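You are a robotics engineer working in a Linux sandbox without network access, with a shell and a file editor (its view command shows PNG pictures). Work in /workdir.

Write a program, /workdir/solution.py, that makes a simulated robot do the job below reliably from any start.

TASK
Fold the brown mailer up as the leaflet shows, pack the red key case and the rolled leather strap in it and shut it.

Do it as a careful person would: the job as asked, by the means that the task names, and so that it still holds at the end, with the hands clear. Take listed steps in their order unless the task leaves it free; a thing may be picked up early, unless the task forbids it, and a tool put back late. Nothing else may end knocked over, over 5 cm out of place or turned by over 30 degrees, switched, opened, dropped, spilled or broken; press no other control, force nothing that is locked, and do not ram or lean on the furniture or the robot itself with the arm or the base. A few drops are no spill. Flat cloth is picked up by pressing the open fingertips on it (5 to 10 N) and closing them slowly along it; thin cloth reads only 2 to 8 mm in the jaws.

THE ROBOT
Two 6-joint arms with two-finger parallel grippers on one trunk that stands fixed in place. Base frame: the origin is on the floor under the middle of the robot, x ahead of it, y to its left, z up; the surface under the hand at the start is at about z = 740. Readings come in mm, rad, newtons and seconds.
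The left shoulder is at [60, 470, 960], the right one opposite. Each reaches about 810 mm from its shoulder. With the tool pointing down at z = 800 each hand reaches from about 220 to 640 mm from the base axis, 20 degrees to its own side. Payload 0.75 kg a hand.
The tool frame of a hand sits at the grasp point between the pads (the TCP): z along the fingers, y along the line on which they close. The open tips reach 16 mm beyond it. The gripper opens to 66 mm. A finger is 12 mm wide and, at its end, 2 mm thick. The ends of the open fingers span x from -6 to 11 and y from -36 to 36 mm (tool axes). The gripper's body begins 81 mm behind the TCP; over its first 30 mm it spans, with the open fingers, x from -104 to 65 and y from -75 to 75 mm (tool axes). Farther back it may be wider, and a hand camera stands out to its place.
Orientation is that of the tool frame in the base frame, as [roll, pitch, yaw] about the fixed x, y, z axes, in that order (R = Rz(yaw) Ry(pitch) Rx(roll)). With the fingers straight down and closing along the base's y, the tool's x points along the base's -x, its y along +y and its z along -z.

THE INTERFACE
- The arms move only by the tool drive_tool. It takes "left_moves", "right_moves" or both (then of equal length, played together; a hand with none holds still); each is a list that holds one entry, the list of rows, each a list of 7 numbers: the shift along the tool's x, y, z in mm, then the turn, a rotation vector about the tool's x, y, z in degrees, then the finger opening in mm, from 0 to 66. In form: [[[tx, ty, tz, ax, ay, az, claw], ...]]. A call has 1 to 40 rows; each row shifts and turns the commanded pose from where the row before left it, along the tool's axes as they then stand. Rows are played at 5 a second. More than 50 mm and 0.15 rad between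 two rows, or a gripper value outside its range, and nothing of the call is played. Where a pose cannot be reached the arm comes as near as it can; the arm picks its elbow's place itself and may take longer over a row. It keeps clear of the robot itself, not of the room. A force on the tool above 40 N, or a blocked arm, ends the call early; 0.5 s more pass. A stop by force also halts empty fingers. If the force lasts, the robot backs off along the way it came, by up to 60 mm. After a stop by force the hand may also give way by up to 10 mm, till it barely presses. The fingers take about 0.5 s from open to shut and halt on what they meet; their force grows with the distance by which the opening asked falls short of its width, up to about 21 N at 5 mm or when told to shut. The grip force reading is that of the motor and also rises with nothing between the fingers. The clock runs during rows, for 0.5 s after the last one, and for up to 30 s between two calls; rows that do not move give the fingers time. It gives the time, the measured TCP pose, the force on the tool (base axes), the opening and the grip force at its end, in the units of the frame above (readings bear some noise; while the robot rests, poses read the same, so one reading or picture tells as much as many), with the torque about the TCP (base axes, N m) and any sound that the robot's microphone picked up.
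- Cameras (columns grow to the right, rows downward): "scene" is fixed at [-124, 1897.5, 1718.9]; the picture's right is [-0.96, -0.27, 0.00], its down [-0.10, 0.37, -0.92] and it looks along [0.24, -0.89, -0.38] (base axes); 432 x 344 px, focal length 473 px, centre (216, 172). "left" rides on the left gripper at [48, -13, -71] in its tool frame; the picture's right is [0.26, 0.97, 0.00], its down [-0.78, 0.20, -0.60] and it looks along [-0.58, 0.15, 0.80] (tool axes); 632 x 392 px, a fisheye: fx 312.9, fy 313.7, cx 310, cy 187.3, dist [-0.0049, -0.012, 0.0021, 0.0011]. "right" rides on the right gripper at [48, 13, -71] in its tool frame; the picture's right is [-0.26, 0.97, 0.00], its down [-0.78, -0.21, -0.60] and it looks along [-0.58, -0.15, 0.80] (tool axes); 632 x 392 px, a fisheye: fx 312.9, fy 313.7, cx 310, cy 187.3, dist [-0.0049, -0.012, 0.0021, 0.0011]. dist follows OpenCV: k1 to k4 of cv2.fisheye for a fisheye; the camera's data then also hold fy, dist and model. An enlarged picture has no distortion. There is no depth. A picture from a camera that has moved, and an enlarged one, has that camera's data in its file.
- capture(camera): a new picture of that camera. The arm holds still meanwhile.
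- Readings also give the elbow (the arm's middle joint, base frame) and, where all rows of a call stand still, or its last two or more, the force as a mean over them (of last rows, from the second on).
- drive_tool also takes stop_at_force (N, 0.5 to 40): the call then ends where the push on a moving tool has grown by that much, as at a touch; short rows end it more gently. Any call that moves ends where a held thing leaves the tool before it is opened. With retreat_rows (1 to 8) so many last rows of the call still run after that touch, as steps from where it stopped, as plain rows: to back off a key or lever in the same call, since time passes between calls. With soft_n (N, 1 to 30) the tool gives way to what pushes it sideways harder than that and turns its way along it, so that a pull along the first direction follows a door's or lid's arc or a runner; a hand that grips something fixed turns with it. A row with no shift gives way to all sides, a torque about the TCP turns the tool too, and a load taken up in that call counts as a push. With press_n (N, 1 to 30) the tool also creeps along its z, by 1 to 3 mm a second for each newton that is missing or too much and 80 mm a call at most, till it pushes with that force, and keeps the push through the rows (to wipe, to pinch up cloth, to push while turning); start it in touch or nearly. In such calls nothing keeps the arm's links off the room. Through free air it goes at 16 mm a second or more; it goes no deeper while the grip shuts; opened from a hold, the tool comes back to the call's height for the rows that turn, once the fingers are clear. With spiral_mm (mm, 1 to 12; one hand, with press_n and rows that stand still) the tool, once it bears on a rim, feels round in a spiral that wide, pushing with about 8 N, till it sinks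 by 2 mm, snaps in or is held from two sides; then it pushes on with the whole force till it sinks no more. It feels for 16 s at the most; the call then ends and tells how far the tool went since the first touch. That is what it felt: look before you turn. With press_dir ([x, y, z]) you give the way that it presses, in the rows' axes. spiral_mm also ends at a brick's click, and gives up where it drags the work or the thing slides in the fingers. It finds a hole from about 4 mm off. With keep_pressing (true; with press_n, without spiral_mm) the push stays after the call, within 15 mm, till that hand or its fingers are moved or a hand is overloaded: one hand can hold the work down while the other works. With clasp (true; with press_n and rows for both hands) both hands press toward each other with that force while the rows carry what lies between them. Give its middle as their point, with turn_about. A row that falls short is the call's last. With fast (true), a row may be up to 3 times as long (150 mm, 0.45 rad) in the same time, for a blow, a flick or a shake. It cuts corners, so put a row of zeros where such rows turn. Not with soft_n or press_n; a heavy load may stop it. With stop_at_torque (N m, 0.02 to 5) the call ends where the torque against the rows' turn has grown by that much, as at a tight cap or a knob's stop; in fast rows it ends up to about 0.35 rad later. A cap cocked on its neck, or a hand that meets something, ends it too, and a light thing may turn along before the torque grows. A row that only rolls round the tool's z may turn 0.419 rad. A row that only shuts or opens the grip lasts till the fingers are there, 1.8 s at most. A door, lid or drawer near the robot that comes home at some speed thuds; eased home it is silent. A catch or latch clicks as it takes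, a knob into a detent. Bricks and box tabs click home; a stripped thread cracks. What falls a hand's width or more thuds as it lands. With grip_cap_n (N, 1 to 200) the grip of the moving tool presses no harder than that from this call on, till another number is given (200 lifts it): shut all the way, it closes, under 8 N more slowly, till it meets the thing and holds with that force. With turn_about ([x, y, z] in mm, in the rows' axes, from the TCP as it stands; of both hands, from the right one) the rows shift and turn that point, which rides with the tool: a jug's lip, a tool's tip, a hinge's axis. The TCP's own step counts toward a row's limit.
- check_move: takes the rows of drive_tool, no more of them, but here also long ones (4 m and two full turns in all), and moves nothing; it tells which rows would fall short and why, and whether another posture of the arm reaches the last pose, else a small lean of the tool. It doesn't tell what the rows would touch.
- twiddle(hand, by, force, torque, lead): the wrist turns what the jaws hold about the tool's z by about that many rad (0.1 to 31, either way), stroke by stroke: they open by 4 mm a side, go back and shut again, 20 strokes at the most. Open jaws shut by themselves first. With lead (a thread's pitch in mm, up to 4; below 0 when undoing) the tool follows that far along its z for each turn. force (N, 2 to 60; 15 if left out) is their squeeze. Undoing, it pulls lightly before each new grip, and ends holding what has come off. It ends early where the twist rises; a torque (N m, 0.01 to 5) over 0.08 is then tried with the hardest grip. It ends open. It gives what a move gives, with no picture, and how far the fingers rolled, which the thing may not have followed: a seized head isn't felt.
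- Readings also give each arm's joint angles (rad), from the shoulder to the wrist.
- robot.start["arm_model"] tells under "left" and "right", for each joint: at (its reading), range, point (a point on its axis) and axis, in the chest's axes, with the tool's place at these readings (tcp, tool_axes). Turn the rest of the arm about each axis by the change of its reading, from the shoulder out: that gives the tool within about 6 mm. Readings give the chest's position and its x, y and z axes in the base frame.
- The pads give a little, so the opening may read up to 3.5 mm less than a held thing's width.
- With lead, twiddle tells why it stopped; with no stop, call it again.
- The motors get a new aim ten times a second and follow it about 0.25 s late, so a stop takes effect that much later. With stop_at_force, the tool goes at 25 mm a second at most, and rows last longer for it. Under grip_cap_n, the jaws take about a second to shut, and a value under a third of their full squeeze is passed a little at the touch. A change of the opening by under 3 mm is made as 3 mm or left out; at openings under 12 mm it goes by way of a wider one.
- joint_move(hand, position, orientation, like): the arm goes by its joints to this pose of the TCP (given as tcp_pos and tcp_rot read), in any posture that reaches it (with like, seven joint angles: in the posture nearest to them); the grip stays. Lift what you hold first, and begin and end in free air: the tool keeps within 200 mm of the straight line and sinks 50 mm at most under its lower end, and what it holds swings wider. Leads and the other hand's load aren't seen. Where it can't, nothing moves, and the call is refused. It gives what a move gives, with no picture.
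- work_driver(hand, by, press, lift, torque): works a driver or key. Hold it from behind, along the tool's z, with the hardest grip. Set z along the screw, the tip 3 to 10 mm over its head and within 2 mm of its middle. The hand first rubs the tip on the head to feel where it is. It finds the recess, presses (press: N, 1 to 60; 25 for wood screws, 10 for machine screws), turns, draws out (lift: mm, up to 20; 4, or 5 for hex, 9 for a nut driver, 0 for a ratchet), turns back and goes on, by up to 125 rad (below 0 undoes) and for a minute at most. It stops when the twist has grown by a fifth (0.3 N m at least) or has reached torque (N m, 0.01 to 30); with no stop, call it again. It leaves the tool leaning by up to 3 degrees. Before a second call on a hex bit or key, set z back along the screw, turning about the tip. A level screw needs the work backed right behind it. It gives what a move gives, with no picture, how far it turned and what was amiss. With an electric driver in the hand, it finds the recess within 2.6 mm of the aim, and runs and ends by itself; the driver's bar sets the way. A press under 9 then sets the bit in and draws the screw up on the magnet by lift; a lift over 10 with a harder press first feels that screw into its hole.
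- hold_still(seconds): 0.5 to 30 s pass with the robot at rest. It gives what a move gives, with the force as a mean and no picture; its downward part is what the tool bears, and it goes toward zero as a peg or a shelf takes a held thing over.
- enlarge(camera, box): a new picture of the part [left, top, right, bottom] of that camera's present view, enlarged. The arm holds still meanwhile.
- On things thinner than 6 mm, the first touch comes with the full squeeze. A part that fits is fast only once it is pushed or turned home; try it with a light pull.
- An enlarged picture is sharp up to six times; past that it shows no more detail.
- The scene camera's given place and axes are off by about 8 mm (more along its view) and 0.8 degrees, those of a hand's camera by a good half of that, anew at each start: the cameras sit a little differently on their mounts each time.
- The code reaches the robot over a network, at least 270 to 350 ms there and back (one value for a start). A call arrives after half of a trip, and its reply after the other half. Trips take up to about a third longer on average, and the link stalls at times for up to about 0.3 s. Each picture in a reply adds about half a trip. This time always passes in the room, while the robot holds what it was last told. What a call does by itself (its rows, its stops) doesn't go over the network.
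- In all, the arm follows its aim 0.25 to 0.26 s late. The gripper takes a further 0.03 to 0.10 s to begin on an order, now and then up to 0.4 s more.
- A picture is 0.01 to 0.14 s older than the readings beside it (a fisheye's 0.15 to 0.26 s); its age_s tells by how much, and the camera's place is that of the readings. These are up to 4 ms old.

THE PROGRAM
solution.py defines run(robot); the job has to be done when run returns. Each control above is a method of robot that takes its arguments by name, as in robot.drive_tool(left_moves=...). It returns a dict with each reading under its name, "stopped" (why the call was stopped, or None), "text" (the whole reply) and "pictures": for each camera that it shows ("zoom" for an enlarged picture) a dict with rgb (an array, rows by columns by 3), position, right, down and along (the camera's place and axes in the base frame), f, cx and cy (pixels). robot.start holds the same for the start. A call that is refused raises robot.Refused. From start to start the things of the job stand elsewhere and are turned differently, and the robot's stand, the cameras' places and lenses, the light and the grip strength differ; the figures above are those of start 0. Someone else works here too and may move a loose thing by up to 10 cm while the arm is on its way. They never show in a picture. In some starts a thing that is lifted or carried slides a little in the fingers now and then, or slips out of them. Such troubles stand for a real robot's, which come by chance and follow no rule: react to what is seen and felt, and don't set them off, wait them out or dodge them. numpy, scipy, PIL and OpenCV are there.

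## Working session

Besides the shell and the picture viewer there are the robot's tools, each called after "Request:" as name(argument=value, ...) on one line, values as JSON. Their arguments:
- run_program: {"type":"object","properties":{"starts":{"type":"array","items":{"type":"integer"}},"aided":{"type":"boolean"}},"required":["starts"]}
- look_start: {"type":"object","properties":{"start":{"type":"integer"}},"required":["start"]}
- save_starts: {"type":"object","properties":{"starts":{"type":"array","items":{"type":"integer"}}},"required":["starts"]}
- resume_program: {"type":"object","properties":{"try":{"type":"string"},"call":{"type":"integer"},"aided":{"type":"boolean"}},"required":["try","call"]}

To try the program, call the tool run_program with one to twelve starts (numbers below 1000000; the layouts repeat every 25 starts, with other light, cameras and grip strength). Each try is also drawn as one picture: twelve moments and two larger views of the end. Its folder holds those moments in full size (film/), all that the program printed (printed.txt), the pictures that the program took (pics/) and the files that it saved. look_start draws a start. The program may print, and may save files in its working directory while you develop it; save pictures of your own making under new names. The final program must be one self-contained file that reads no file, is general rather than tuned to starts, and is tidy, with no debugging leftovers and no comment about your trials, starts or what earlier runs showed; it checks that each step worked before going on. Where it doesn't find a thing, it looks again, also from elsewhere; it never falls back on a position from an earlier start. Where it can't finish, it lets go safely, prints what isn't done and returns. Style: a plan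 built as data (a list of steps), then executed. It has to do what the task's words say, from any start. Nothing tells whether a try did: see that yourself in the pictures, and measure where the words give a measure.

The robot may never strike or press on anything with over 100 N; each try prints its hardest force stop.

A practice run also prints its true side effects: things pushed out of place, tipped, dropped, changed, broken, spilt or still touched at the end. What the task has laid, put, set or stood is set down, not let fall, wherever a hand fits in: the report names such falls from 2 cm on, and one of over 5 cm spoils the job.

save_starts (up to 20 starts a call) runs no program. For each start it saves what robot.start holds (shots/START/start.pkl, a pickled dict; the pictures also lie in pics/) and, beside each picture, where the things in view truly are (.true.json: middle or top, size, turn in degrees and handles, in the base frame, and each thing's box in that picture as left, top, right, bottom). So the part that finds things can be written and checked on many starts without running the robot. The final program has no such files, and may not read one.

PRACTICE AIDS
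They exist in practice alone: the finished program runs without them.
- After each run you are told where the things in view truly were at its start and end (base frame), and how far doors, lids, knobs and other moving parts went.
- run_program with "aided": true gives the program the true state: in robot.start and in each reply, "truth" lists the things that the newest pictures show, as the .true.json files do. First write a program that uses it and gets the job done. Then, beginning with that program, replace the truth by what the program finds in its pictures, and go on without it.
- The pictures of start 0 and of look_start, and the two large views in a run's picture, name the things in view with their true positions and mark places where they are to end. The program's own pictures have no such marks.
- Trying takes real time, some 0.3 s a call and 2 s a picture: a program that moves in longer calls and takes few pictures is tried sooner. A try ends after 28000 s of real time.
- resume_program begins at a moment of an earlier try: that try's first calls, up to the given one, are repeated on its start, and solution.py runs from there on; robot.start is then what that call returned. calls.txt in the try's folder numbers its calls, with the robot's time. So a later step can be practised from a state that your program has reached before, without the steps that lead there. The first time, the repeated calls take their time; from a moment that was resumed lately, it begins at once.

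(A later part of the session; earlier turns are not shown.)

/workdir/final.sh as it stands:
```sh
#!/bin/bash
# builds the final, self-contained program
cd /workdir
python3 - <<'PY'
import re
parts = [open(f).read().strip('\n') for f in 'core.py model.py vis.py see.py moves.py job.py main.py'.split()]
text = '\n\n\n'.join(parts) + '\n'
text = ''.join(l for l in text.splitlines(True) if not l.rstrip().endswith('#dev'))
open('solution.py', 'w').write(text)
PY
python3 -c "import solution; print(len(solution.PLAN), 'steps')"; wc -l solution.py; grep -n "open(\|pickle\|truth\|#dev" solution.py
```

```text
truly, at the start (base frame, mm): brown mailer middle [375.0, -94.0, 741.0], turned -119.0 degrees; red key case middle [396.0, -429.0, 748.0], turned 41.0 degrees; brown mailer inside top [378.0, -96.0, 743.0], turned -119.0 degrees; rolled leather strap middle [420.0, 283.0, 751.0], turned -90.0 degrees; brown mailer right back ear middle [395.0, -230.0, 741.0], turned to 0.0 degrees (shut 90.0, open 0.0); brown mailer right inner wall middle [283.0, -259.0, 741.0], turned to 0.0 degrees (shut 90.0, open 0.0); brown mailer right wall top middle [299.0, -229.0, 741.0], turned to 0.0 degrees (shut 90.0, open 0.0); brown mailer right outer wall middle [316.0, -199.0, 741.0], turned to -0.0 degrees (shut 90.0, open 0.0); brown mailer left front ear middle [354.0, 42.0, 741.0], turned to -0.0 degrees (shut 90.0, open 0.0); brown mailer right lid wing middle [474.0, -264.0, 741.0], turned to 0.0 degrees (shut 90.0, open 0.0); brown mailer left outer wall middle [433.0, 11.0, 741.0], turned to -0.0 degrees (shut 90.0, open 0.0); brown mailer left wall top middle [450.0, 41.0, 741.0], turned to 0.0 degrees (shut 90.0, open 0.0); brown mailer left inner wall middle [467.0, 71.0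, 741.0], turned to 0.0 degrees (shut 90.0, open 0.0); brown mailer front wall middle [300.0, -53.0, 741.0], turned to 0.0 degrees (shut 90.0, open 0.0); brown mailer right front ear middle [248.0, -148.0, 741.0], turned to -0.0 degrees (shut 90.0, open 0.0); brown mailer back wall middle [450.0, -136.0, 741.0], turned to -0.0 degrees (shut 90.0, open 0.0)
truly, at the end (base frame, mm): brown mailer right wall top middle [373.0, -93.0, 804.0], turned to 93.2 degrees (shut 90.0, open 0.0); brown mailer left wall top middle [376.0, 77.0, 804.0], turned to 92.4 degrees (shut 90.0, open 0.0); brown mailer right outer wall middle [372.0, -97.0, 773.0], turned to 89.6 degrees (shut 90.0, open 0.0); brown mailer right lid wing middle [374.0, -84.0, 779.0], turned to 92.9 degrees (shut 90.0, open 0.0); brown mailer right inner wall middle [373.0, -90.0, 773.0], turned to 86.1 degrees (shut 90.0, open 0.0); brown mailer left outer wall middle [376.0, 80.0, 773.0], turned to 89.6 degrees (shut 90.0, open 0.0); brown mailer left lid wing middle [377.0, 68.0, 779.0], turned to 92.5 degrees (shut 90.0, open 0.0); brown mailer left inner wall middle [376.0, 73.0, 773.0], turned to 87.0 degrees (shut 90.0, open 0.0); brown mailer lid middle [375.0, -8.0, 802.0], turned to 91.4 degrees (shut 90.0, open 0.0); brown mailer front wall middle [320.0, -7.0, 773.0], turned to 89.3 degrees (shut 90.0, open 0.0)
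truly, parts that move: brown mailer right back ear turns from 90 (shut) to 0 (open) degrees: 0 at the start, -36.8 to 172 on the way, 89.5 at the end; brown mailer right inner wall turns from 90 (shut) to 0 (open) degrees: 0 at the start, 0 to 110.4 on the way, 86.1 at the end; brown mailer right wall top turns from 90 (shut) to 0 (open) degrees: 0 at the start, 0 to 99 on the way, 93.2 at the end; brown mailer right outer wall turns from 90 (shut) to 0 (open) degrees: -0 at the start, -0 to 90.5 on the way, 89.6 at the end; brown mailer left front ear turns from 90 (shut) to 0 (open) degrees: -0 at the start, -37.5 to 172 on the way, 89.5 at the end; brown mailer right lid wing turns from 90 (shut) to 0 (open) degrees: 0 at the start, 0 to 172 on the way, 92.9 at the end; brown mailer left outer wall turns from 90 (shut) to 0 (open) degrees: -0 at the start, -0 to 90.7 on the way, 89.6 at the end; brown mailer left wall top turns from 90 (shut) to 0 (open) degrees: 0 at the start, 0 to 94.2 on the way, 92.4 at the end
The mailer is folded, packed and shut.

start 116: the program ran to its end; ended at 1012 s after 453 calls; force stops 0; side effects: none; picture: runs/076_start116/film.png
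truly, at the start (base frame, mm): brown mailer middle [367.0, -99.0, 741.0], turned -127.0 degrees; red key case middle [331.0, -417.0, 748.0], turned 5.0 degrees; brown mailer inside top [370.0, -101.0, 743.0], turned -127.0 degrees; rolled leather strap middle [370.0, 283.0, 751.0], turned -90.0 degrees; brown mailer right lid wing middle [444.0, -281.0, 741.0], turned to 0.0 degrees (shut 90.0, open 0.0); brown mailer right back ear middle [370.0, -236.0, 741.0], turned to 0.0 degrees (shut 90.0, open 0.0); brown mailer left front ear middle [364.0, 38.0, 741.0], turned to -0.0 degrees (shut 90.0, open 0.0); brown mailer front wall middle [299.0, -48.0, 741.0], turned to 0.0 degrees (shut 90.0, open 0.0); brown mailer lid middle [503.0, -200.0, 741.0], turned to -0.0 degrees (shut 90.0, open 0.0); brown mailer back wall middle [436.0, -150.0, 741.0], turned to -0.0 degrees (shut 90.0, open 0.0); brown mailer right outer wall middle [296.0, -195.0, 741.0], turned to -0.0 degrees (shut 90.0, open 0.0); brown mailer right wall top middle [275.0, -223.0, 741.0], turned to 0.0 degrees (shut 90.0, open 0.0); brown mailer right inner wall middle [254.0, -251.0, 741.0], turned to 0.0 degrees (shut 90.0, open 0.0); brown mailer tuck flap middle [568.0, -248.0, 741.0], turned to -0.0 degrees (shut 90.0, open 0.0); brown mailer left outer wall middle [439.0, -3.0, 741.0], turned to -0.0 degrees (shut 90.0, open 0.0); brown mailer left wall top middle [460.0, 25.0, 741.0], turned to 0.0 degrees (shut 90.0, open 0.0)
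truly, at the end (base frame, mm): brown mailer left wall top middle [373.0, 72.0, 804.0], turned to 92.1 degrees (shut 90.0, open 0.0); brown mailer right wall top middle [380.0, -98.0, 804.0], turned to 93.3 degrees (shut 90.0, open 0.0); brown mailer left outer wall middle [373.0, 75.0, 773.0], turned to 89.6 degrees (shut 90.0, open 0.0); brown mailer right outer wall middle [380.0, -102.0, 773.0], turned to 89.6 degrees (shut 90.0, open 0.0); brown mailer left lid wing middle [375.0, 63.0, 779.0], turned to 92.6 degrees (shut 90.0, open 0.0); brown mailer left inner wall middle [373.0, 68.0, 773.0], turned to 87.3 degrees (shut 90.0, open 0.0); brown mailer right lid wing middle [381.0, -89.0, 779.0], turned to 93.2 degrees (shut 90.0, open 0.0); brown mailer right inner wall middle [380.0, -95.0, 773.0], turned to 86.0 degrees (shut 90.0, open 0.0); brown mailer front wall middle [322.0, -15.0, 773.0], turned to 89.3 degrees (shut 90.0, open 0.0); brown mailer lid middle [377.0, -13.0, 802.0], turned to 91.5 degrees (shut 90.0, open 0.0)
truly, parts that move: brown mailer right lid wing turns from 90 (shut) to 0 (open) degrees: 0 at the start, 0 to 172 on the way, 93.2 at the end; brown mailer right back ear turns from 90 (shut) to 0 (open) degrees: 0 at the start, -37 to 172 on the way, 89.5 at the end; brown mailer left front ear turns from 90 (shut) to 0 (open) degrees: -0 at the start, -37.1 to 172 on the way, 89.5 at the end; brown mailer front wall turns from 90 (shut) to 0 (open) degrees: 0 at the start, 0 to 150 on the way, 89.3 at the end; brown mailer lid turns from 90 (shut) to 0 (open) degrees: -0 at the start, -1.2 to 91.5 on the way, 91.5 at the end; brown mailer back wall turns from 90 (shut) to 0 (open) degrees: -0 at the start, -0 to 150.1 on the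 way, 91.1 at the end; brown mailer right outer wall turns from 90 (shut) to 0 (open) degrees: -0 at the start, -0 to 90.5 on the way, 89.6 at the end; brown mailer right wall top turns from 90 (shut) to 0 (open) degrees: 0 at the start, 0 to 99.3 on the way, 93.3 at the end
The mailer is folded, packed and shut.

start 117: the program ran to its end; ended at 1020 s after 445 calls; force stops 0; side effects: none; picture: runs/076_start117/film.png
truly, at the start (base frame, mm): brown mailer middle [402.0, -122.0, 741.0], turned -109.0 degrees; red key case middle [422.0, -402.0, 748.0], turned -108.0 degrees; brown mailer inside top [406.0, -123.0, 743.0], turned -109.0 degrees; rolled leather strap middle [420.0, 283.0, 751.0], turned -90.0 degrees; brown mailer left front ear middle [358.0, 8.0, 741.0], turned to -0.0 degrees (shut 90.0, open 0.0); brown mailer left outer wall middle [441.0, -9.0, 741.0], turned to -0.0 degrees (shut 90.0, open 0.0); brown mailer left wall top middle [453.0, 24.0, 741.0], turned to 0.0 degrees (shut 90.0, open 0.0); brown mailer left inner wall middle [464.0, 57.0, 741.0], turned to 0.0 degrees (shut 90.0, open 0.0); brown mailer front wall middle [322.0, -94.0, 741.0], turned to 0.0 degrees (shut 90.0, open 0.0); brown mailer left back ear middle [517.0, -47.0, 741.0], turned to 0.0 degrees (shut 90.0, open 0.0); brown mailer right back ear middle [447.0, -252.0, 741.0], turned to 0.0 degrees (shut 90.0, open 0.0); brown mailer right inner wall middle [341.0, -301.0, 741.0], turned to 0.0 degrees (shut 90.0, open 0.0); brown mailer right wall top middle [352.0, -269.0, 741.0], turned to 0.0 degrees (shut 90.0, open 0.0); brown mailer right outer wall middle [363.0, -236.0, 741.0], turned to -0.0 degrees (shut 90.0, open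 0.0); brown mailer right lid wing middle [530.0, -272.0, 741.0], turned to 0.0 degrees (shut 90.0, open 0.0); brown mailer back wall middle [483.0, -150.0, 741.0], turned to -0.0 degrees (shut 90.0, open 0.0)
truly, at the end (base frame, mm): brown mailer left wall top middle [372.0, 60.0, 804.0], turned to 92.4 degrees (shut 90.0, open 0.0); brown mailer right wall top middle [382.0, -110.0, 804.0], turned to 93.2 degrees (shut 90.0, open 0.0); brown mailer left outer wall middle [371.0, 63.0, 773.0], turned to 89.6 degrees (shut 90.0, open 0.0); brown mailer right outer wall middle [382.0, -113.0, 773.0], turned to 89.6 degrees (shut 90.0, open 0.0); brown mailer left lid wing middle [373.0, 50.0, 779.0], turned to 93.4 degrees (shut 90.0, open 0.0); brown mailer left inner wall middle [372.0, 56.0, 773.0], turned to 86.9 degrees (shut 90.0, open 0.0); brown mailer right lid wing middle [382.0, -101.0, 779.0], turned to 92.4 degrees (shut 90.0, open 0.0); brown mailer right inner wall middle [381.0, -106.0, 773.0], turned to 86.1 degrees (shut 90.0, open 0.0); brown mailer front wall middle [322.0, -28.0, 773.0], turned to 89.2 degrees (shut 90.0, open 0.0); brown mailer lid middle [377.0, -25.0, 802.0], turned to 91.2 degrees (shut 90.0, open 0.0)
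truly, parts that move: brown mailer left front ear turns from 90 (shut) to 0 (open) degrees: -0 at the start, -37.2 to 172 on the way, 89.5 at the end; brown mailer left outer wall turns from 90 (shut) to 0 (open) degrees: -0 at the start, -0 to 90.5 on the way, 89.6 at the end; brown mailer left wall top turns from 90 (shut) to 0 (open) degrees: 0 at the start, 0 to 94.2 on the way, 92.4 at the end; brown mailer left inner wall turns from 90 (shut) to 0 (open) degrees: 0 at the start, 0 to 112.5 on the way, 86.9 at the end; brown mailer front wall turns from 90 (shut) to 0 (open) degrees: 0 at the start, 0 to 150.2 on the way, 89.2 at the end; brown mailer left back ear turns from 90 (shut) to 0 (open) degrees: 0 at the start, -36.9 to 172 on the way, 89.5 at the end; brown mailer right back ear turns from 90 (shut) to 0 (open) degrees: 0 at the start, -36.8 to 172 on the way, 89.5 at the end; brown mailer right inner wall turns from 90 (shut) to 0 (open) degrees: 0 at the start, 0 to 108.3 on the way, 86.1 at the end
The mailer is folded, packed and shut.

start 118: the program ran to its end; ended at 985 s after 444 calls; force stops 0; side effects: none; picture: runs/076_start118/film.png
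truly, at the start (base frame, mm): brown mailer middle [330.0, -47.0, 741.0], turned -90.0 degrees; red key case middle [388.0, -405.0, 748.0], turned -60.0 degrees; brown mailer inside top [334.0, -47.0, 743.0], turned -90.0 degrees; rolled leather strap middle [370.0, 283.0, 751.0], turned -90.0 degrees; brown mailer right inner wall middle [330.0, -236.0, 741.0], turned to 0.0 degrees (shut 90.0, open 0.0); brown mailer right wall top middle [330.0, -202.0, 741.0], turned to 0.0 degrees (shut 90.0, open 0.0); brown mailer right outer wall middle [330.0, -167.0, 741.0], turned to -0.0 degrees (shut 90.0, open 0.0); brown mailer left wall top middle [330.0, 108.0, 741.0], turned to 0.0 degrees (shut 90.0, open 0.0); brown mailer right back ear middle [414.0, -156.0, 741.0], turned to 0.0 degrees (shut 90.0, open 0.0); brown mailer left inner wall middle [330.0, 142.0, 741.0], turned to 0.0 degrees (shut 90.0, open 0.0); brown mailer left outer wall middle [330.0, 73.0, 741.0], turned to -0.0 degrees (shut 90.0, open 0.0); brown mailer left back ear middle [414.0, 62.0, 741.0], turned to 0.0 degrees (shut 90.0, open 0.0); brown mailer right front ear middle [246.0, -156.0, 741.0], turned to -0.0 degrees (shut 90.0, open 0.0); brown mailer left front ear middle [246.0, 62.0, 741.0], turned to -0.0 degrees (shut 90.0, open 0.0); brown mailer right lid wing middle [500.0, -147.0, 741.0], turned to 0.0 degrees (shut 90.0, open 0.0); brown mailer back wall middle [416.0, -47.0, 741.0], turned to -0.0 degrees (shut 90.0, open 0.0)
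truly, at the end (base frame, mm): brown mailer right wall top middle [376.0, -99.0, 804.0], turned to 93.3 degrees (shut 90.0, open 0.0); brown mailer left wall top middle [374.0, 71.0, 804.0], turned to 92.5 degrees (shut 90.0, open 0.0); brown mailer right outer wall middle [376.0, -102.0, 773.0], turned to 89.6 degrees (shut 90.0, open 0.0); brown mailer left outer wall middle [374.0, 75.0, 773.0], turned to 89.6 degrees (shut 90.0, open 0.0); brown mailer right lid wing middle [377.0, -90.0, 779.0], turned to 92.6 degrees (shut 90.0, open 0.0); brown mailer right inner wall middle [375.0, -95.0, 773.0], turned to 86.1 degrees (shut 90.0, open 0.0); brown mailer left lid wing middle [376.0, 62.0, 779.0], turned to 93.3 degrees (shut 90.0, open 0.0); brown mailer left inner wall middle [374.0, 67.0, 773.0], turned to 86.8 degrees (shut 90.0, open 0.0); brown mailer front wall middle [321.0, -14.0, 773.0], turned to 89.2 degrees (shut 90.0, open 0.0); brown mailer lid middle [375.0, -14.0, 802.0], turned to 91.4 degrees (shut 90.0, open 0.0)
truly, parts that move: brown mailer right inner wall turns from 90 (shut) to 0 (open) degrees: 0 at the start, 0 to 110.7 on the way, 86.1 at the end; brown mailer right wall top turns from 90 (shut) to 0 (open) degrees: 0 at the start, 0 to 99.2 on the way, 93.3 at the end; brown mailer right outer wall turns from 90 (shut) to 0 (open) degrees: -0 at the start, -0 to 90.5 on the way, 89.6 at the end; brown mailer left wall top turns from 90 (shut) to 0 (open) degrees: 0 at the start, 0 to 94.2 on the way, 92.5 at the end; brown mailer right back ear turns from 90 (shut) to 0 (open) degrees: 0 at the start, -37.2 to 172 on the way, 89.5 at the end; brown mailer left inner wall turns from 90 (shut) to 0 (open) degrees: 0 at the start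, 0 to 111.7 on the way, 86.8 at the end; brown mailer left outer wall turns from 90 (shut) to 0 (open) degrees: -0 at the start, -0 to 90.5 on the way, 89.6 at the end; brown mailer left back ear turns from 90 (shut) to 0 (open) degrees: 0 at the start, -37.5 to 172 on the way, 89.5 at the end
The mailer is folded, packed and shut.

start 119: the program ran to its end; ended at 1027 s after 474 calls; force stops 0; side effects: none; picture: runs/076_start119/film.png
truly, at the start (base frame, mm): brown mailer middle [385.0, -118.0, 741.0], turned -116.0 degrees; red key case middle [390.0, -359.0, 748.0], turned 15.0 degrees; brown mailer inside top [389.0, -120.0, 743.0], turned -116.0 degrees; rolled leather strap middle [370.0, 283.0, 751.0], turned -90.0 degrees; brown mailer right lid wing middle [495.0, -282.0, 741.0], turned to 0.0 degrees (shut 90.0, open 0.0); brown mailer right back ear middle [414.0, -253.0, 741.0], turned to 0.0 degrees (shut 90.0, open 0.0); brown mailer left front ear middle [356.0, 16.0, 741.0], turned to -0.0 degrees (shut 90.0, open 0.0); brown mailer right inner wall middle [303.0, -289.0, 741.0], turned to 0.0 degrees (shut 90.0, open 0.0); brown mailer right wall top middle [318.0, -258.0, 741.0], turned to 0.0 degrees (shut 90.0, open 0.0); brown mailer front wall middle [308.0, -81.0, 741.0], turned to 0.0 degrees (shut 90.0, open 0.0); brown mailer right outer wall middle [333.0, -227.0, 741.0], turned to -0.0 degrees (shut 90.0, open 0.0); brown mailer lid middle [538.0, -192.0, 741.0], turned to -0.0 degrees (shut 90.0, open 0.0); brown mailer left outer wall middle [437.0, -10.0, 741.0], turned to -0.0 degrees (shut 90.0, open 0.0); brown mailer tuck flap middle [610.0, -226.0, 741.0], turned to -0.0 degrees (shut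 90.0, open 0.0); brown mailer left wall top middle [452.0, 21.0, 741.0], turned to 0.0 degrees (shut 90.0, open 0.0); brown mailer back wall middle [462.0, -155.0, 741.0], turned to -0.0 degrees (shut 90.0, open 0.0)
truly, at the end (base frame, mm): brown mailer left wall top middle [379.0, 63.0, 804.0], turned to 92.3 degrees (shut 90.0, open 0.0); brown mailer right wall top middle [387.0, -107.0, 804.0], turned to 93.2 degrees (shut 90.0, open 0.0); brown mailer left outer wall middle [379.0, 67.0, 773.0], turned to 89.6 degrees (shut 90.0, open 0.0); brown mailer right outer wall middle [387.0, -110.0, 773.0], turned to 89.6 degrees (shut 90.0, open 0.0); brown mailer left lid wing middle [381.0, 54.0, 779.0], turned to 92.8 degrees (shut 90.0, open 0.0); brown mailer left inner wall middle [379.0, 60.0, 773.0], turned to 87.0 degrees (shut 90.0, open 0.0); brown mailer right lid wing middle [388.0, -97.0, 779.0], turned to 92.8 degrees (shut 90.0, open 0.0); brown mailer right inner wall middle [387.0, -103.0, 773.0], turned to 86.1 degrees (shut 90.0, open 0.0); brown mailer front wall middle [329.0, -24.0, 773.0], turned to 89.3 degrees (shut 90.0, open 0.0); brown mailer lid middle [384.0, -22.0, 803.0], turned to 91.1 degrees (shut 90.0, open 0.0)
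truly, parts that move: brown mailer right lid wing turns from 90 (shut) to 0 (open) degrees: 0 at the start, 0 to 172 on the way, 92.8 at the end; brown mailer right back ear turns from 90 (shut) to 0 (open) degrees: 0 at the start, -36.8 to 172 on the way, 89.5 at the end; brown mailer left front ear turns from 90 (shut) to 0 (open) degrees: -0 at the start, -37 to 172 on the way, 89.5 at the end; brown mailer right inner wall turns from 90 (shut) to 0 (open) degrees: 0 at the start, 0 to 104.6 on the way, 86.1 at the end; brown mailer right wall top turns from 90 (shut) to 0 (open) degrees: 0 at the start, 0 to 99.3 on the way, 93.2 at the end; brown mailer front wall turns from 90 (shut) to 0 (open) degrees: 0 at the start, 0 to 150.1 on the way, 89.3 at the end; brown mailer right outer wall turns from 90 (shut) to 0 (open) degrees: -0 at the start, -0 to 90.5 on the way, 89.6 at the end; brown mailer lid turns from 90 (shut) to 0 (open) degrees: -0 at the start, -1.9 to 91.5 on the way, 91.1 at the end
lay the blank square: not done yet
pack the key case: the key case is not where it was
pack the key case: not done yet
The mailer is folded, packed and shut.

start 120: the program ran to its end; ended at 1022 s after 438 calls; force stops 0; side effects: none; picture: runs/076_start120/film.png
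truly, at the start (base frame, mm): brown mailer middle [382.0, -94.0, 741.0], turned -99.0 degrees; red key case middle [352.0, -435.0, 748.0], turned 48.0 degrees; brown mailer inside top [386.0, -95.0, 743.0], turned -99.0 degrees; rolled leather strap middle [370.0, 283.0, 751.0], turned -90.0 degrees; brown mailer right inner wall middle [352.0, -281.0, 741.0], turned to 0.0 degrees (shut 90.0, open 0.0); brown mailer right wall top middle [358.0, -247.0, 741.0], turned to 0.0 degrees (shut 90.0, open 0.0); brown mailer right back ear middle [448.0, -215.0, 741.0], turned to 0.0 degrees (shut 90.0, open 0.0); brown mailer right outer wall middle [363.0, -212.0, 741.0], turned to -0.0 degrees (shut 90.0, open 0.0); brown mailer right lid wing middle [534.0, -220.0, 741.0], turned to 0.0 degrees (shut 90.0, open 0.0); brown mailer right front ear middle [282.0, -188.0, 741.0], turned to -0.0 degrees (shut 90.0, open 0.0); brown mailer back wall middle [467.0, -107.0, 741.0], turned to -0.0 degrees (shut 90.0, open 0.0); brown mailer lid middle [550.0, -121.0, 741.0], turned to -0.0 degrees (shut 90.0, open 0.0); brown mailer left front ear middle [317.0, 27.0, 741.0], turned to -0.0 degrees (shut 90.0, open 0.0); brown mailer front wall middle [298.0, -80.0, 741.0], turned to 0.0 degrees (shut 90.0, open 0.0); brown mailer left outer wall middle [402.0, 25.0, 741.0], turned to -0.0 degrees (shut 90.0, open 0.0); brown mailer left wall top middle [407.0, 59.0, 741.0], turned to 0.0 degrees (shut 90.0, open 0.0)
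truly, at the end (base frame, mm): brown mailer right wall top middle [376.0, -99.0, 804.0], turned to 93.3 degrees (shut 90.0, open 0.0); brown mailer left wall top middle [388.0, 71.0, 804.0], turned to 92.4 degrees (shut 90.0, open 0.0); brown mailer right outer wall middle [376.0, -103.0, 773.0], turned to 89.6 degrees (shut 90.0, open 0.0); brown mailer right lid wing middle [378.0, -90.0, 779.0], turned to 92.7 degrees (shut 90.0, open 0.0); brown mailer right inner wall middle [377.0, -96.0, 773.0], turned to 86.0 degrees (shut 90.0, open 0.0); brown mailer left outer wall middle [389.0, 74.0, 773.0], turned to 89.6 degrees (shut 90.0, open 0.0); brown mailer left lid wing middle [389.0, 61.0, 779.0], turned to 92.9 degrees (shut 90.0, open 0.0); brown mailer left inner wall middle [388.0, 67.0, 773.0], turned to 87.0 degrees (shut 90.0, open 0.0); brown mailer lid middle [383.0, -14.0, 802.0], turned to 91.3 degrees (shut 90.0, open 0.0); brown mailer front wall middle [328.0, -11.0, 773.0], turned to 89.2 degrees (shut 90.0, open 0.0)
truly, parts that move: brown mailer right inner wall turns from 90 (shut) to 0 (open) degrees: 0 at the start, 0 to 109.6 on the way, 86 at the end; brown mailer right wall top turns from 90 (shut) to 0 (open) degrees: 0 at the start, 0 to 99.2 on the way, 93.3 at the end; brown mailer right back ear turns from 90 (shut) to 0 (open) degrees: 0 at the start, -37.5 to 172 on the way, 89.5 at the end; brown mailer right outer wall turns from 90 (shut) to 0 (open) degrees: -0 at the start, -0 to 90.5 on the way, 89.6 at the end; brown mailer right lid wing turns from 90 (shut) to 0 (open) degrees: 0 at the start, -1.2 to 172 on the way, 92.7 at the end; brown mailer right front ear turns from 90 (shut) to 0 (open) degrees: -0 at the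 start, -36.8 to 172 on the way, 89.5 at the end; brown mailer back wall turns from 90 (shut) to 0 (open) degrees: -0 at the start, -0 to 149.7 on the way, 91.2 at the end; brown mailer lid turns from 90 (shut) to 0 (open) degrees: -0 at the start, -1.4 to 91.4 on the way, 91.3 at the end
The mailer is folded, packed and shut.

start 121: the program ran to its end; ended at 1039 s after 446 calls; force stops 0; side effects: none; picture: runs/076_start121/film.png
truly, at the start (base frame, mm): brown mailer middle [327.0, -89.0, 741.0], turned -85.0 degrees; red key case middle [386.0, -374.0, 748.0], turned -114.0 degrees; brown mailer inside top [331.0, -89.0, 743.0], turned -85.0 degrees; rolled leather strap middle [370.0, 283.0, 751.0], turned -90.0 degrees; brown mailer left outer wall middle [317.0, 30.0, 741.0], turned to -0.0 degrees (shut 90.0, open 0.0); brown mailer left wall top middle [313.0, 65.0, 741.0], turned to 0.0 degrees (shut 90.0, open 0.0); brown mailer left back ear middle [401.0, 26.0, 741.0], turned to 0.0 degrees (shut 90.0, open 0.0); brown mailer left inner wall middle [310.0, 99.0, 741.0], turned to 0.0 degrees (shut 90.0, open 0.0); brown mailer left front ear middle [234.0, 11.0, 741.0], turned to -0.0 degrees (shut 90.0, open 0.0); brown mailer back wall middle [413.0, -82.0, 741.0], turned to -0.0 degrees (shut 90.0, open 0.0); brown mailer left lid wing middle [487.0, 26.0, 741.0], turned to 0.0 degrees (shut 90.0, open 0.0); brown mailer front wall middle [243.0, -97.0, 741.0], turned to 0.0 degrees (shut 90.0, open 0.0); brown mailer right inner wall middle [344.0, -278.0, 741.0], turned to 0.0 degrees (shut 90.0, open 0.0); brown mailer lid middle [496.0, -74.0, 741.0], turned to -0.0 degrees (shut 90.0, open 0.0); brown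 mailer right wall top middle [341.0, -244.0, 741.0], turned to 0.0 degrees (shut 90.0, open 0.0); brown mailer right back ear middle [421.0, -190.0, 741.0], turned to 0.0 degrees (shut 90.0, open 0.0)
truly, at the end (base frame, mm): brown mailer right wall top middle [382.0, -98.0, 804.0], turned to 93.2 degrees (shut 90.0, open 0.0); brown mailer left wall top middle [382.0, 72.0, 804.0], turned to 91.9 degrees (shut 90.0, open 0.0); brown mailer right outer wall middle [382.0, -101.0, 773.0], turned to 89.6 degrees (shut 90.0, open 0.0); brown mailer right lid wing middle [383.0, -89.0, 779.0], turned to 92.6 degrees (shut 90.0, open 0.0); brown mailer left outer wall middle [382.0, 76.0, 773.0], turned to 89.6 degrees (shut 90.0, open 0.0); brown mailer right inner wall middle [382.0, -94.0, 773.0], turned to 86.1 degrees (shut 90.0, open 0.0); brown mailer left lid wing middle [383.0, 63.0, 779.0], turned to 93.8 degrees (shut 90.0, open 0.0); brown mailer left inner wall middle [382.0, 69.0, 773.0], turned to 87.5 degrees (shut 90.0, open 0.0); brown mailer lid middle [382.0, -13.0, 802.0], turned to 91.3 degrees (shut 90.0, open 0.0); brown mailer front wall middle [327.0, -13.0, 773.0], turned to 89.2 degrees (shut 90.0, open 0.0)
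truly, parts that move: brown mailer left outer wall turns from 90 (shut) to 0 (open) degrees: -0 at the start, -0.1 to 90.5 on the way, 89.6 at the end; brown mailer left wall top turns from 90 (shut) to 0 (open) degrees: 0 at the start, 0 to 94.1 on the way, 91.9 at the end; brown mailer left back ear turns from 90 (shut) to 0 (open) degrees: 0 at the start, -37.7 to 172 on the way, 89.5 at the end; brown mailer left inner wall turns from 90 (shut) to 0 (open) degrees: 0 at the start, 0 to 111.9 on the way, 87.5 at the end; brown mailer left front ear turns from 90 (shut) to 0 (open) degrees: -0 at the start, -35.9 to 172 on the way, 89.5 at the end; brown mailer back wall turns from 90 (shut) to 0 (open) degrees: -0 at the start, -0 to 150 on the way, 91.2 at the end; brown mailer left lid wing turns from 90 (shut) to 0 (open) degrees: 0 at the start, -12 to 172 on the way, 93.8 at the end; brown mailer front wall turns from 90 (shut) to 0 (open) degrees: 0 at the start, -0.1 to 150 on the way, 89.2 at the end
The mailer is folded, packed and shut.

start 122: the program ran to its end; ended at 1014 s after 454 calls; force stops 0; side effects: none; picture: runs/076_start122/film.png
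truly, at the start (base frame, mm): brown mailer middle [358.0, -102.0, 741.0], turned -111.0 degrees; red key case middle [359.0, -364.0, 748.0], turned 178.0 degrees; brown mailer inside top [362.0, -103.0, 743.0], turned -111.0 degrees; rolled leather strap middle [370.0, 283.0, 751.0], turned -90.0 degrees; brown mailer left front ear middle [319.0, 30.0, 741.0], turned to -0.0 degrees (shut 90.0, open 0.0); brown mailer right outer wall middle [314.0, -213.0, 741.0], turned to -0.0 degrees (shut 90.0, open 0.0); brown mailer right back ear middle [397.0, -234.0, 741.0], turned to 0.0 degrees (shut 90.0, open 0.0); brown mailer right wall top middle [301.0, -246.0, 741.0], turned to 0.0 degrees (shut 90.0, open 0.0); brown mailer right inner wall middle [289.0, -278.0, 741.0], turned to 0.0 degrees (shut 90.0, open 0.0); brown mailer back wall middle [438.0, -133.0, 741.0], turned to -0.0 degrees (shut 90.0, open 0.0); brown mailer right front ear middle [240.0, -172.0, 741.0], turned to -0.0 degrees (shut 90.0, open 0.0); brown mailer right lid wing middle [479.0, -257.0, 741.0], turned to 0.0 degrees (shut 90.0, open 0.0); brown mailer front wall middle [279.0, -71.0, 741.0], turned to 0.0 degrees (shut 90.0, open 0.0); brown mailer left outer wall middle [402.0, 10.0, 741.0], turned to -0.0 degrees (shut 90.0, open 0.0); brown mailer left wall top middle [415.0, 43.0, 741.0], turned to 0.0 degrees (shut 90.0, open 0.0); brown mailer left inner wall middle [427.0, 74.0, 741.0], turned to 0.0 degrees (shut 90.0, open 0.0)
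truly, at the end (base frame, mm): brown mailer left wall top middle [370.0, 78.0, 804.0], turned to 92.5 degrees (shut 90.0, open 0.0); brown mailer right wall top middle [379.0, -92.0, 804.0], turned to 93.4 degrees (shut 90.0, open 0.0); brown mailer left outer wall middle [369.0, 81.0, 773.0], turned to 89.6 degrees (shut 90.0, open 0.0); brown mailer right outer wall middle [379.0, -95.0, 773.0], turned to 89.6 degrees (shut 90.0, open 0.0); brown mailer left lid wing middle [371.0, 68.0, 779.0], turned to 94.8 degrees (shut 90.0, open 0.0); brown mailer left inner wall middle [370.0, 74.0, 773.0], turned to 86.9 degrees (shut 90.0, open 0.0); brown mailer right lid wing middle [380.0, -83.0, 779.0], turned to 92.2 degrees (shut 90.0, open 0.0); brown mailer right inner wall middle [379.0, -88.0, 773.0], turned to 86.0 degrees (shut 90.0, open 0.0); brown mailer front wall middle [320.0, -10.0, 773.0], turned to 89.3 degrees (shut 90.0, open 0.0); brown mailer lid middle [375.0, -7.0, 802.0], turned to 91.4 degrees (shut 90.0, open 0.0)
truly, parts that move: brown mailer left front ear turns from 90 (shut) to 0 (open) degrees: -0 at the start, -37.1 to 172 on the way, 89.5 at the end; brown mailer right outer wall turns from 90 (shut) to 0 (open) degrees: -0 at the start, -0 to 90.5 on the way, 89.6 at the end; brown mailer right back ear turns from 90 (shut) to 0 (open) degrees: 0 at the start, -37.5 to 172 on the way, 89.5 at the end; brown mailer right wall top turns from 90 (shut) to 0 (open) degrees: 0 at the start, 0 to 99.1 on the way, 93.4 at the end; brown mailer right inner wall turns from 90 (shut) to 0 (open) degrees: 0 at the start, 0 to 107.7 on the way, 86 at the end; brown mailer back wall turns from 90 (shut) to 0 (open) degrees: -0 at the start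, -0 to 150.2 on the way, 91.1 at the end; brown mailer right front ear turns from 90 (shut) to 0 (open) degrees: -0 at the start, -37.1 to 172 on the way, 89.5 at the end; brown mailer right lid wing turns from 90 (shut) to 0 (open) degrees: 0 at the start, -3.6 to 172 on the way, 92.2 at the end
The mailer is folded, packed and shut.

start 123: the program ran to its end; ended at 1060 s after 462 calls; force stops 1, the hardest at 40 N; side effects: none; picture: runs/076_start123/film.png
truly, at the start (base frame, mm): brown mailer middle [343.0, -90.0, 741.0], turned -76.0 degrees; red key case middle [363.0, -431.0, 748.0], turned -175.0 degrees; brown mailer inside top [347.0, -89.0, 743.0], turned -76.0 degrees; rolled leather strap middle [370.0, 283.0, 751.0], turned -90.0 degrees; brown mailer right inner wall middle [389.0, -274.0, 741.0], turned to 0.0 degrees (shut 90.0, open 0.0); brown mailer right wall top middle [381.0, -241.0, 741.0], turned to 0.0 degrees (shut 90.0, open 0.0); brown mailer right front ear middle [288.0, -216.0, 741.0], turned to -0.0 degrees (shut 90.0, open 0.0); brown mailer right outer wall middle [372.0, -207.0, 741.0], turned to -0.0 degrees (shut 90.0, open 0.0); brown mailer right back ear middle [451.0, -176.0, 741.0], turned to 0.0 degrees (shut 90.0, open 0.0); brown mailer left wall top middle [306.0, 60.0, 741.0], turned to 0.0 degrees (shut 90.0, open 0.0); brown mailer left inner wall middle [298.0, 93.0, 741.0], turned to 0.0 degrees (shut 90.0, open 0.0); brown mailer left outer wall middle [315.0, 26.0, 741.0], turned to -0.0 degrees (shut 90.0, open 0.0); brown mailer left front ear middle [236.0, -5.0, 741.0], turned to -0.0 degrees (shut 90.0, open 0.0); brown mailer front wall middle [261.0, -111.0, 741.0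], turned to 0.0 degrees (shut 90.0, open 0.0); brown mailer left back ear middle [399.0, 36.0, 741.0], turned to 0.0 degrees (shut 90.0, open 0.0); brown mailer back wall middle [427.0, -70.0, 741.0], turned to -0.0 degrees (shut 90.0, open 0.0)
truly, at the end (base frame, mm): brown mailer right wall top middle [372.0, -94.0, 804.0], turned to 93.3 degrees (shut 90.0, open 0.0); brown mailer left wall top middle [377.0, 77.0, 804.0], turned to 92.5 degrees (shut 90.0, open 0.0); brown mailer right outer wall middle [372.0, -97.0, 773.0], turned to 89.6 degrees (shut 90.0, open 0.0); brown mailer left outer wall middle [377.0, 80.0, 773.0], turned to 89.6 degrees (shut 90.0, open 0.0); brown mailer right lid wing middle [374.0, -84.0, 779.0], turned to 93.0 degrees (shut 90.0, open 0.0); brown mailer right inner wall middle [372.0, -90.0, 773.0], turned to 86.0 degrees (shut 90.0, open 0.0); brown mailer left lid wing middle [378.0, 67.0, 779.0], turned to 93.9 degrees (shut 90.0, open 0.0); brown mailer left inner wall middle [377.0, 73.0, 773.0], turned to 86.8 degrees (shut 90.0, open 0.0); brown mailer lid middle [375.0, -9.0, 802.0], turned to 91.4 degrees (shut 90.0, open 0.0); brown mailer front wall middle [320.0, -7.0, 773.0], turned to 89.2 degrees (shut 90.0, open 0.0)
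truly, parts that move: brown mailer right inner wall turns from 90 (shut) to 0 (open) degrees: 0 at the start, 0 to 109.7 on the way, 86 at the end; brown mailer right wall top turns from 90 (shut) to 0 (open) degrees: 0 at the start, 0 to 99 on the way, 93.3 at the end; brown mailer right front ear turns from 90 (shut) to 0 (open) degrees: -0 at the start, -36.7 to 172 on the way, 89.5 at the end; brown mailer right outer wall turns from 90 (shut) to 0 (open) degrees: -0 at the start, -0 to 90.5 on the way, 89.6 at the end; brown mailer right back ear turns from 90 (shut) to 0 (open) degrees: 0 at the start, -36.7 to 172 on the way, 89.5 at the end; brown mailer left wall top turns from 90 (shut) to 0 (open) degrees: 0 at the start, 0 to 94.2 on the way, 92.5 at the end; brown mailer left inner wall turns from 90 (shut) to 0 (open) degrees: 0 at the start, 0 to 112.1 on the way, 86.8 at the end; brown mailer left outer wall turns from 90 (shut) to 0 (open) degrees: -0 at the start, -0 to 90.5 on the way, 89.6 at the end
roll the right side over its ears: the arm was stopped: stopped in row 2 (right hand): the force on the tool passed its limit at 40 N (the readings are from after the stop); the commanded pose is now the measured one
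The mailer is folded, packed and shut.
```

```bash
cd /workdir; python3 chk.py 076
grep -n "40 N\|passed its limit" runs/076_start123/calls.txt runs/075_start105/calls.txt | cut -c1-400; sed -n 1,3p runs/076_start123/calls.txt | cut -c1-400
```

```text
1 2.3 s drive_tool
2 4.4 s drive_tool
3 4.8 s capture
```

View /tmp/chk.png

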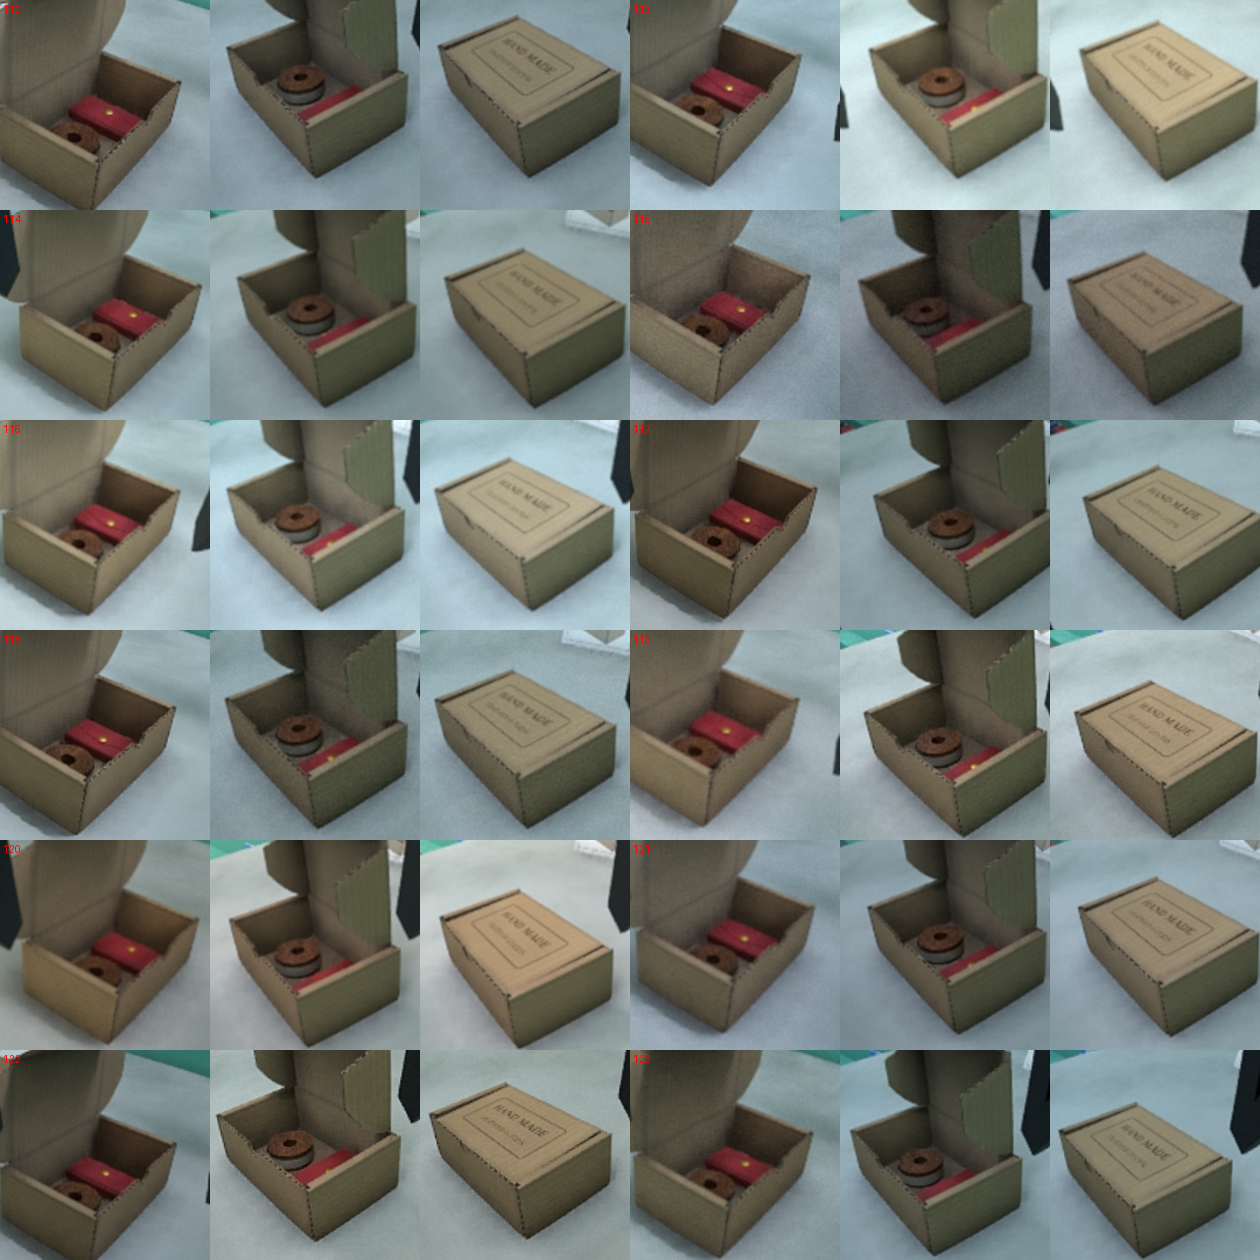

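```bash
cd /workdir && for s in 076_start123 075_start105 076_start122; do echo $s; python3 - <<EOF
L=[l.split() for l in open('runs/$s/calls.txt')]
t=[float(l[1]) for l in L]
out=[]
for i,l in enumerate(L):
    if 600<t[i]<830: out.append('%s%s:%.1f'%(l[0] if l[3]!='drive_tool' else '', {'drive_tool':'','capture':'C','joint_move':'J'}[l[3]], t[i]-t[i-1]))
print(' '.join(out))
EOF
done; for s in 43 44 46 47 48 49 54 66; do grep -E "s10 (1[6-9]|2[0-9])" runs/074_start$s/log.txt | grep "|r" | sed -E 's/.*(s10 [0-9]+).*\|r e\(([^)]*)\) F\(([^)]*)\) w([0-9.]*).*/\1:F(\3)/' | tr '\n' ' '; echo; done
```

```text
076_start123
:7.1 :2.6 :1.7 :6.4 270C:0.3 271C:0.7 :4.9 :1.6 :1.3 :2.5 :2.2 :1.2 :3.5 279J:2.4 :3.7 :1.5 :2.0 :1.4 :1.9 :1.5 :4.3 :2.4 :1.6 :2.1 :1.3 :3.1 :2.3 :2.1 :2.6 :1.7 :1.5 :1.5 :1.9 :1.9 :7.4 :1.2 302J:1.1 :2.9 :4.9 305C:0.4 306C:0.6 :8.9 :1.8 :1.3 :7.1 :2.5 :1.7 :8.2 314C:0.4 315C:0.6 :5.6 :1.6 :1.3 :1.3 :2.5 :2.2 :1.5 :2.1 :2.1 :3.8 326C:0.3 327C:0.7 :3.6 329C:0.4 :2.7 331C:0.3 :1.9 :1.3 334C:0.4 :2.3 :2.0 :1.9 :8.1 :3.1 :1.3 :2.3 :1.7 :2.1 :3.6 :5.0 346C:0.3 347C:0.7 :3.9 349C:0.5 :6.7 351C:0.5 :1.9 :1.4 354C:0.3 :2.4 :2.1 :2.0 :9.2
075_start105
:3.1 :2.2 :4.9 :1.9 :2.4 :1.7 :1.5 :1.4 :1.9 :1.8 :7.5 :1.7 :1.7 :2.4 :2.1 :2.0 :3.9 288C:0.3 289C:0.6 :8.5 :1.7 :1.3 :7.0 :2.5 :1.7 :6.3 297C:0.3 298C:0.6 :4.9 :1.4 :2.5 :2.1 :1.2 :3.1 305J:2.4 :2.8 :1.3 :1.8 :1.3 :1.9 :1.5 :4.2 :2.5 :1.5 :2.1 :1.2 :3.1 :2.2 :2.1 :2.5 :1.6 :2.1 :1.4 :1.9 :1.8 :7.5 :1.1 328J:1.1 :2.9 :4.9 331C:0.3 332C:0.6 :5.0 334J:1.7 :4.7 :1.6 :1.3 :1.3 :7.0 :2.5 :1.7 :4.9 343J:1.8 :7.9 345C:0.3 346C:0.7 :6.1 :1.5 :1.2 :1.3 :1.2 :2.5 :2.3 :1.6 :2.1 :2.1 :3.9 358C:0.3 359C:0.6 :4.2 361C:0.3 :5.1 363C:0.4
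076_start122
:7.1 :2.4 :1.6 :6.3 275C:0.3 276C:0.5 :4.6 :1.4 :2.4 :2.0 :1.3 :3.3 283J:2.3 :3.8 :1.2 :1.9 :1.2 :1.8 :1.4 :4.3 :2.4 :1.4 :2.1 :3.0 :2.2 :2.1 :2.4 :1.6 :1.4 :1.5 :1.8 :1.8 :7.4 :1.7 :1.6 :2.4 :2.0 :2.1 :3.7 310C:0.3 311C:0.5 :7.0 :1.6 :1.2 :7.1 :2.4 :1.6 :6.3 319C:0.3 320C:0.5 :3.9 322C:0.3 :2.6 324C:0.3 :1.9 :1.3 :1.2 :1.2 329C:0.3 :2.4 :2.0 :1.8 :8.0 :3.1 :1.2 :2.2 :1.4 :1.7 :1.8 :3.4 :4.8 342C:0.3 343C:0.6 :3.8 345C:0.3 :5.2 347C:0.3 :1.9 :1.2 350C:0.3 :2.4 :2.0 :1.8 :9.3 :2.6 :3.0 :1.2 :2.2 :1.7 :1.8 :3.4 :4.8 363C:0.3 364C:0.6 :4.5 :1.4 :1.2 :2.4 :2.1
s10 16:F(-5 -8 4) s10 17:F(-3 -8 3) s10 18:F(-4 -7 4) s10 19:F(-3 -7 5) s10 20:F(0 2 7) s10 21:F(4 9 -5) s10 22:F(-3 -1 24) s10 23:F(-5 -12 19) s10 24:F(5 9 3) s10 25:F(5 12 -6) s10 26:F(5 8 -3) 
s10 16:F(0 -2 4) s10 17:F(-4 -8 5) s10 18:F(-3 -7 4) s10 19:F(-4 -7 4) s10 20:F(1 2 6) s10 21:F(3 7 -2) s10 22:F(-1 -2 23) s10 23:F(-5 -11 19) s10 24:F(7 12 0) s10 25:F(5 11 -6) s10 26:F(6 9 -3) 
s10 16:F(-2 -3 5) s10 17:F(-4 -7 4) s10 18:F(-3 -7 5) s10 19:F(-4 -6 5) s10 20:F(2 3 7) s10 21:F(3 4 -4) s10 22:F(-1 0 24) s10 23:F(-6 -10 19) s10 24:F(7 11 0) s10 25:F(6 11 -5) s10 26:F(6 8 -3) 
s10 16:F(2 0 5) s10 17:F(-5 -8 3) s10 18:F(-3 -7 4) s10 19:F(-4 -7 4) s10 20:F(-2 -1 6) s10 21:F(4 5 -5) s10 22:F(0 0 23) s10 23:F(-6 -10 20) s10 24:F(6 11 -1) s10 25:F(6 10 -6) s10 26:F(5 7 -3) 
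s10 16:F(-2 -5 4) s10 17:F(-4 -6 3) s10 18:F(-4 -7 4) s10 19:F(-4 -6 5) s10 20:F(1 1 6) s10 21:F(4 9 -5) s10 22:F(-1 -2 23) s10 23:F(-6 -11 20) s10 24:F(7 11 0) s10 25:F(5 10 -6) s10 26:F(6 9 -3) 
s10 16:F(-3 -5 4) s10 17:F(-4 -7 3) s10 18:F(-3 -5 3) s10 19:F(-4 -6 4) s10 20:F(1 2 5) s10 21:F(3 4 -4) s10 22:F(-2 -3 25) s10 23:F(-7 -14 22) s10 24:F(6 9 0) s10 25:F(5 10 -6) s10 26:F(5 9 -3) 
s10 16:F(-1 -4 5) s10 17:F(-3 -7 4) s10 18:F(-4 -8 5) s10 19:F(-4 -7 4) s10 20:F(1 1 7) s10 21:F(5 10 -6) s10 22:F(-3 -2 20) s10 23:F(-7 -15 22) s10 24:F(6 10 0) s10 25:F(5 12 -6) s10 26:F(5 10 -3) 
s10 16:F(0 -3 4) s10 17:F(-4 -8 5) s10 18:F(-3 -8 4) s10 19:F(-4 -8 3) s10 20:F(1 2 6) s10 21:F(2 4 -4) s10 22:F(0 0 19) s10 23:F(-7 -13 21) s10 24:F(6 10 0) s10 25:F(6 12 -6) s10 26:F(5 8 -3) 
```

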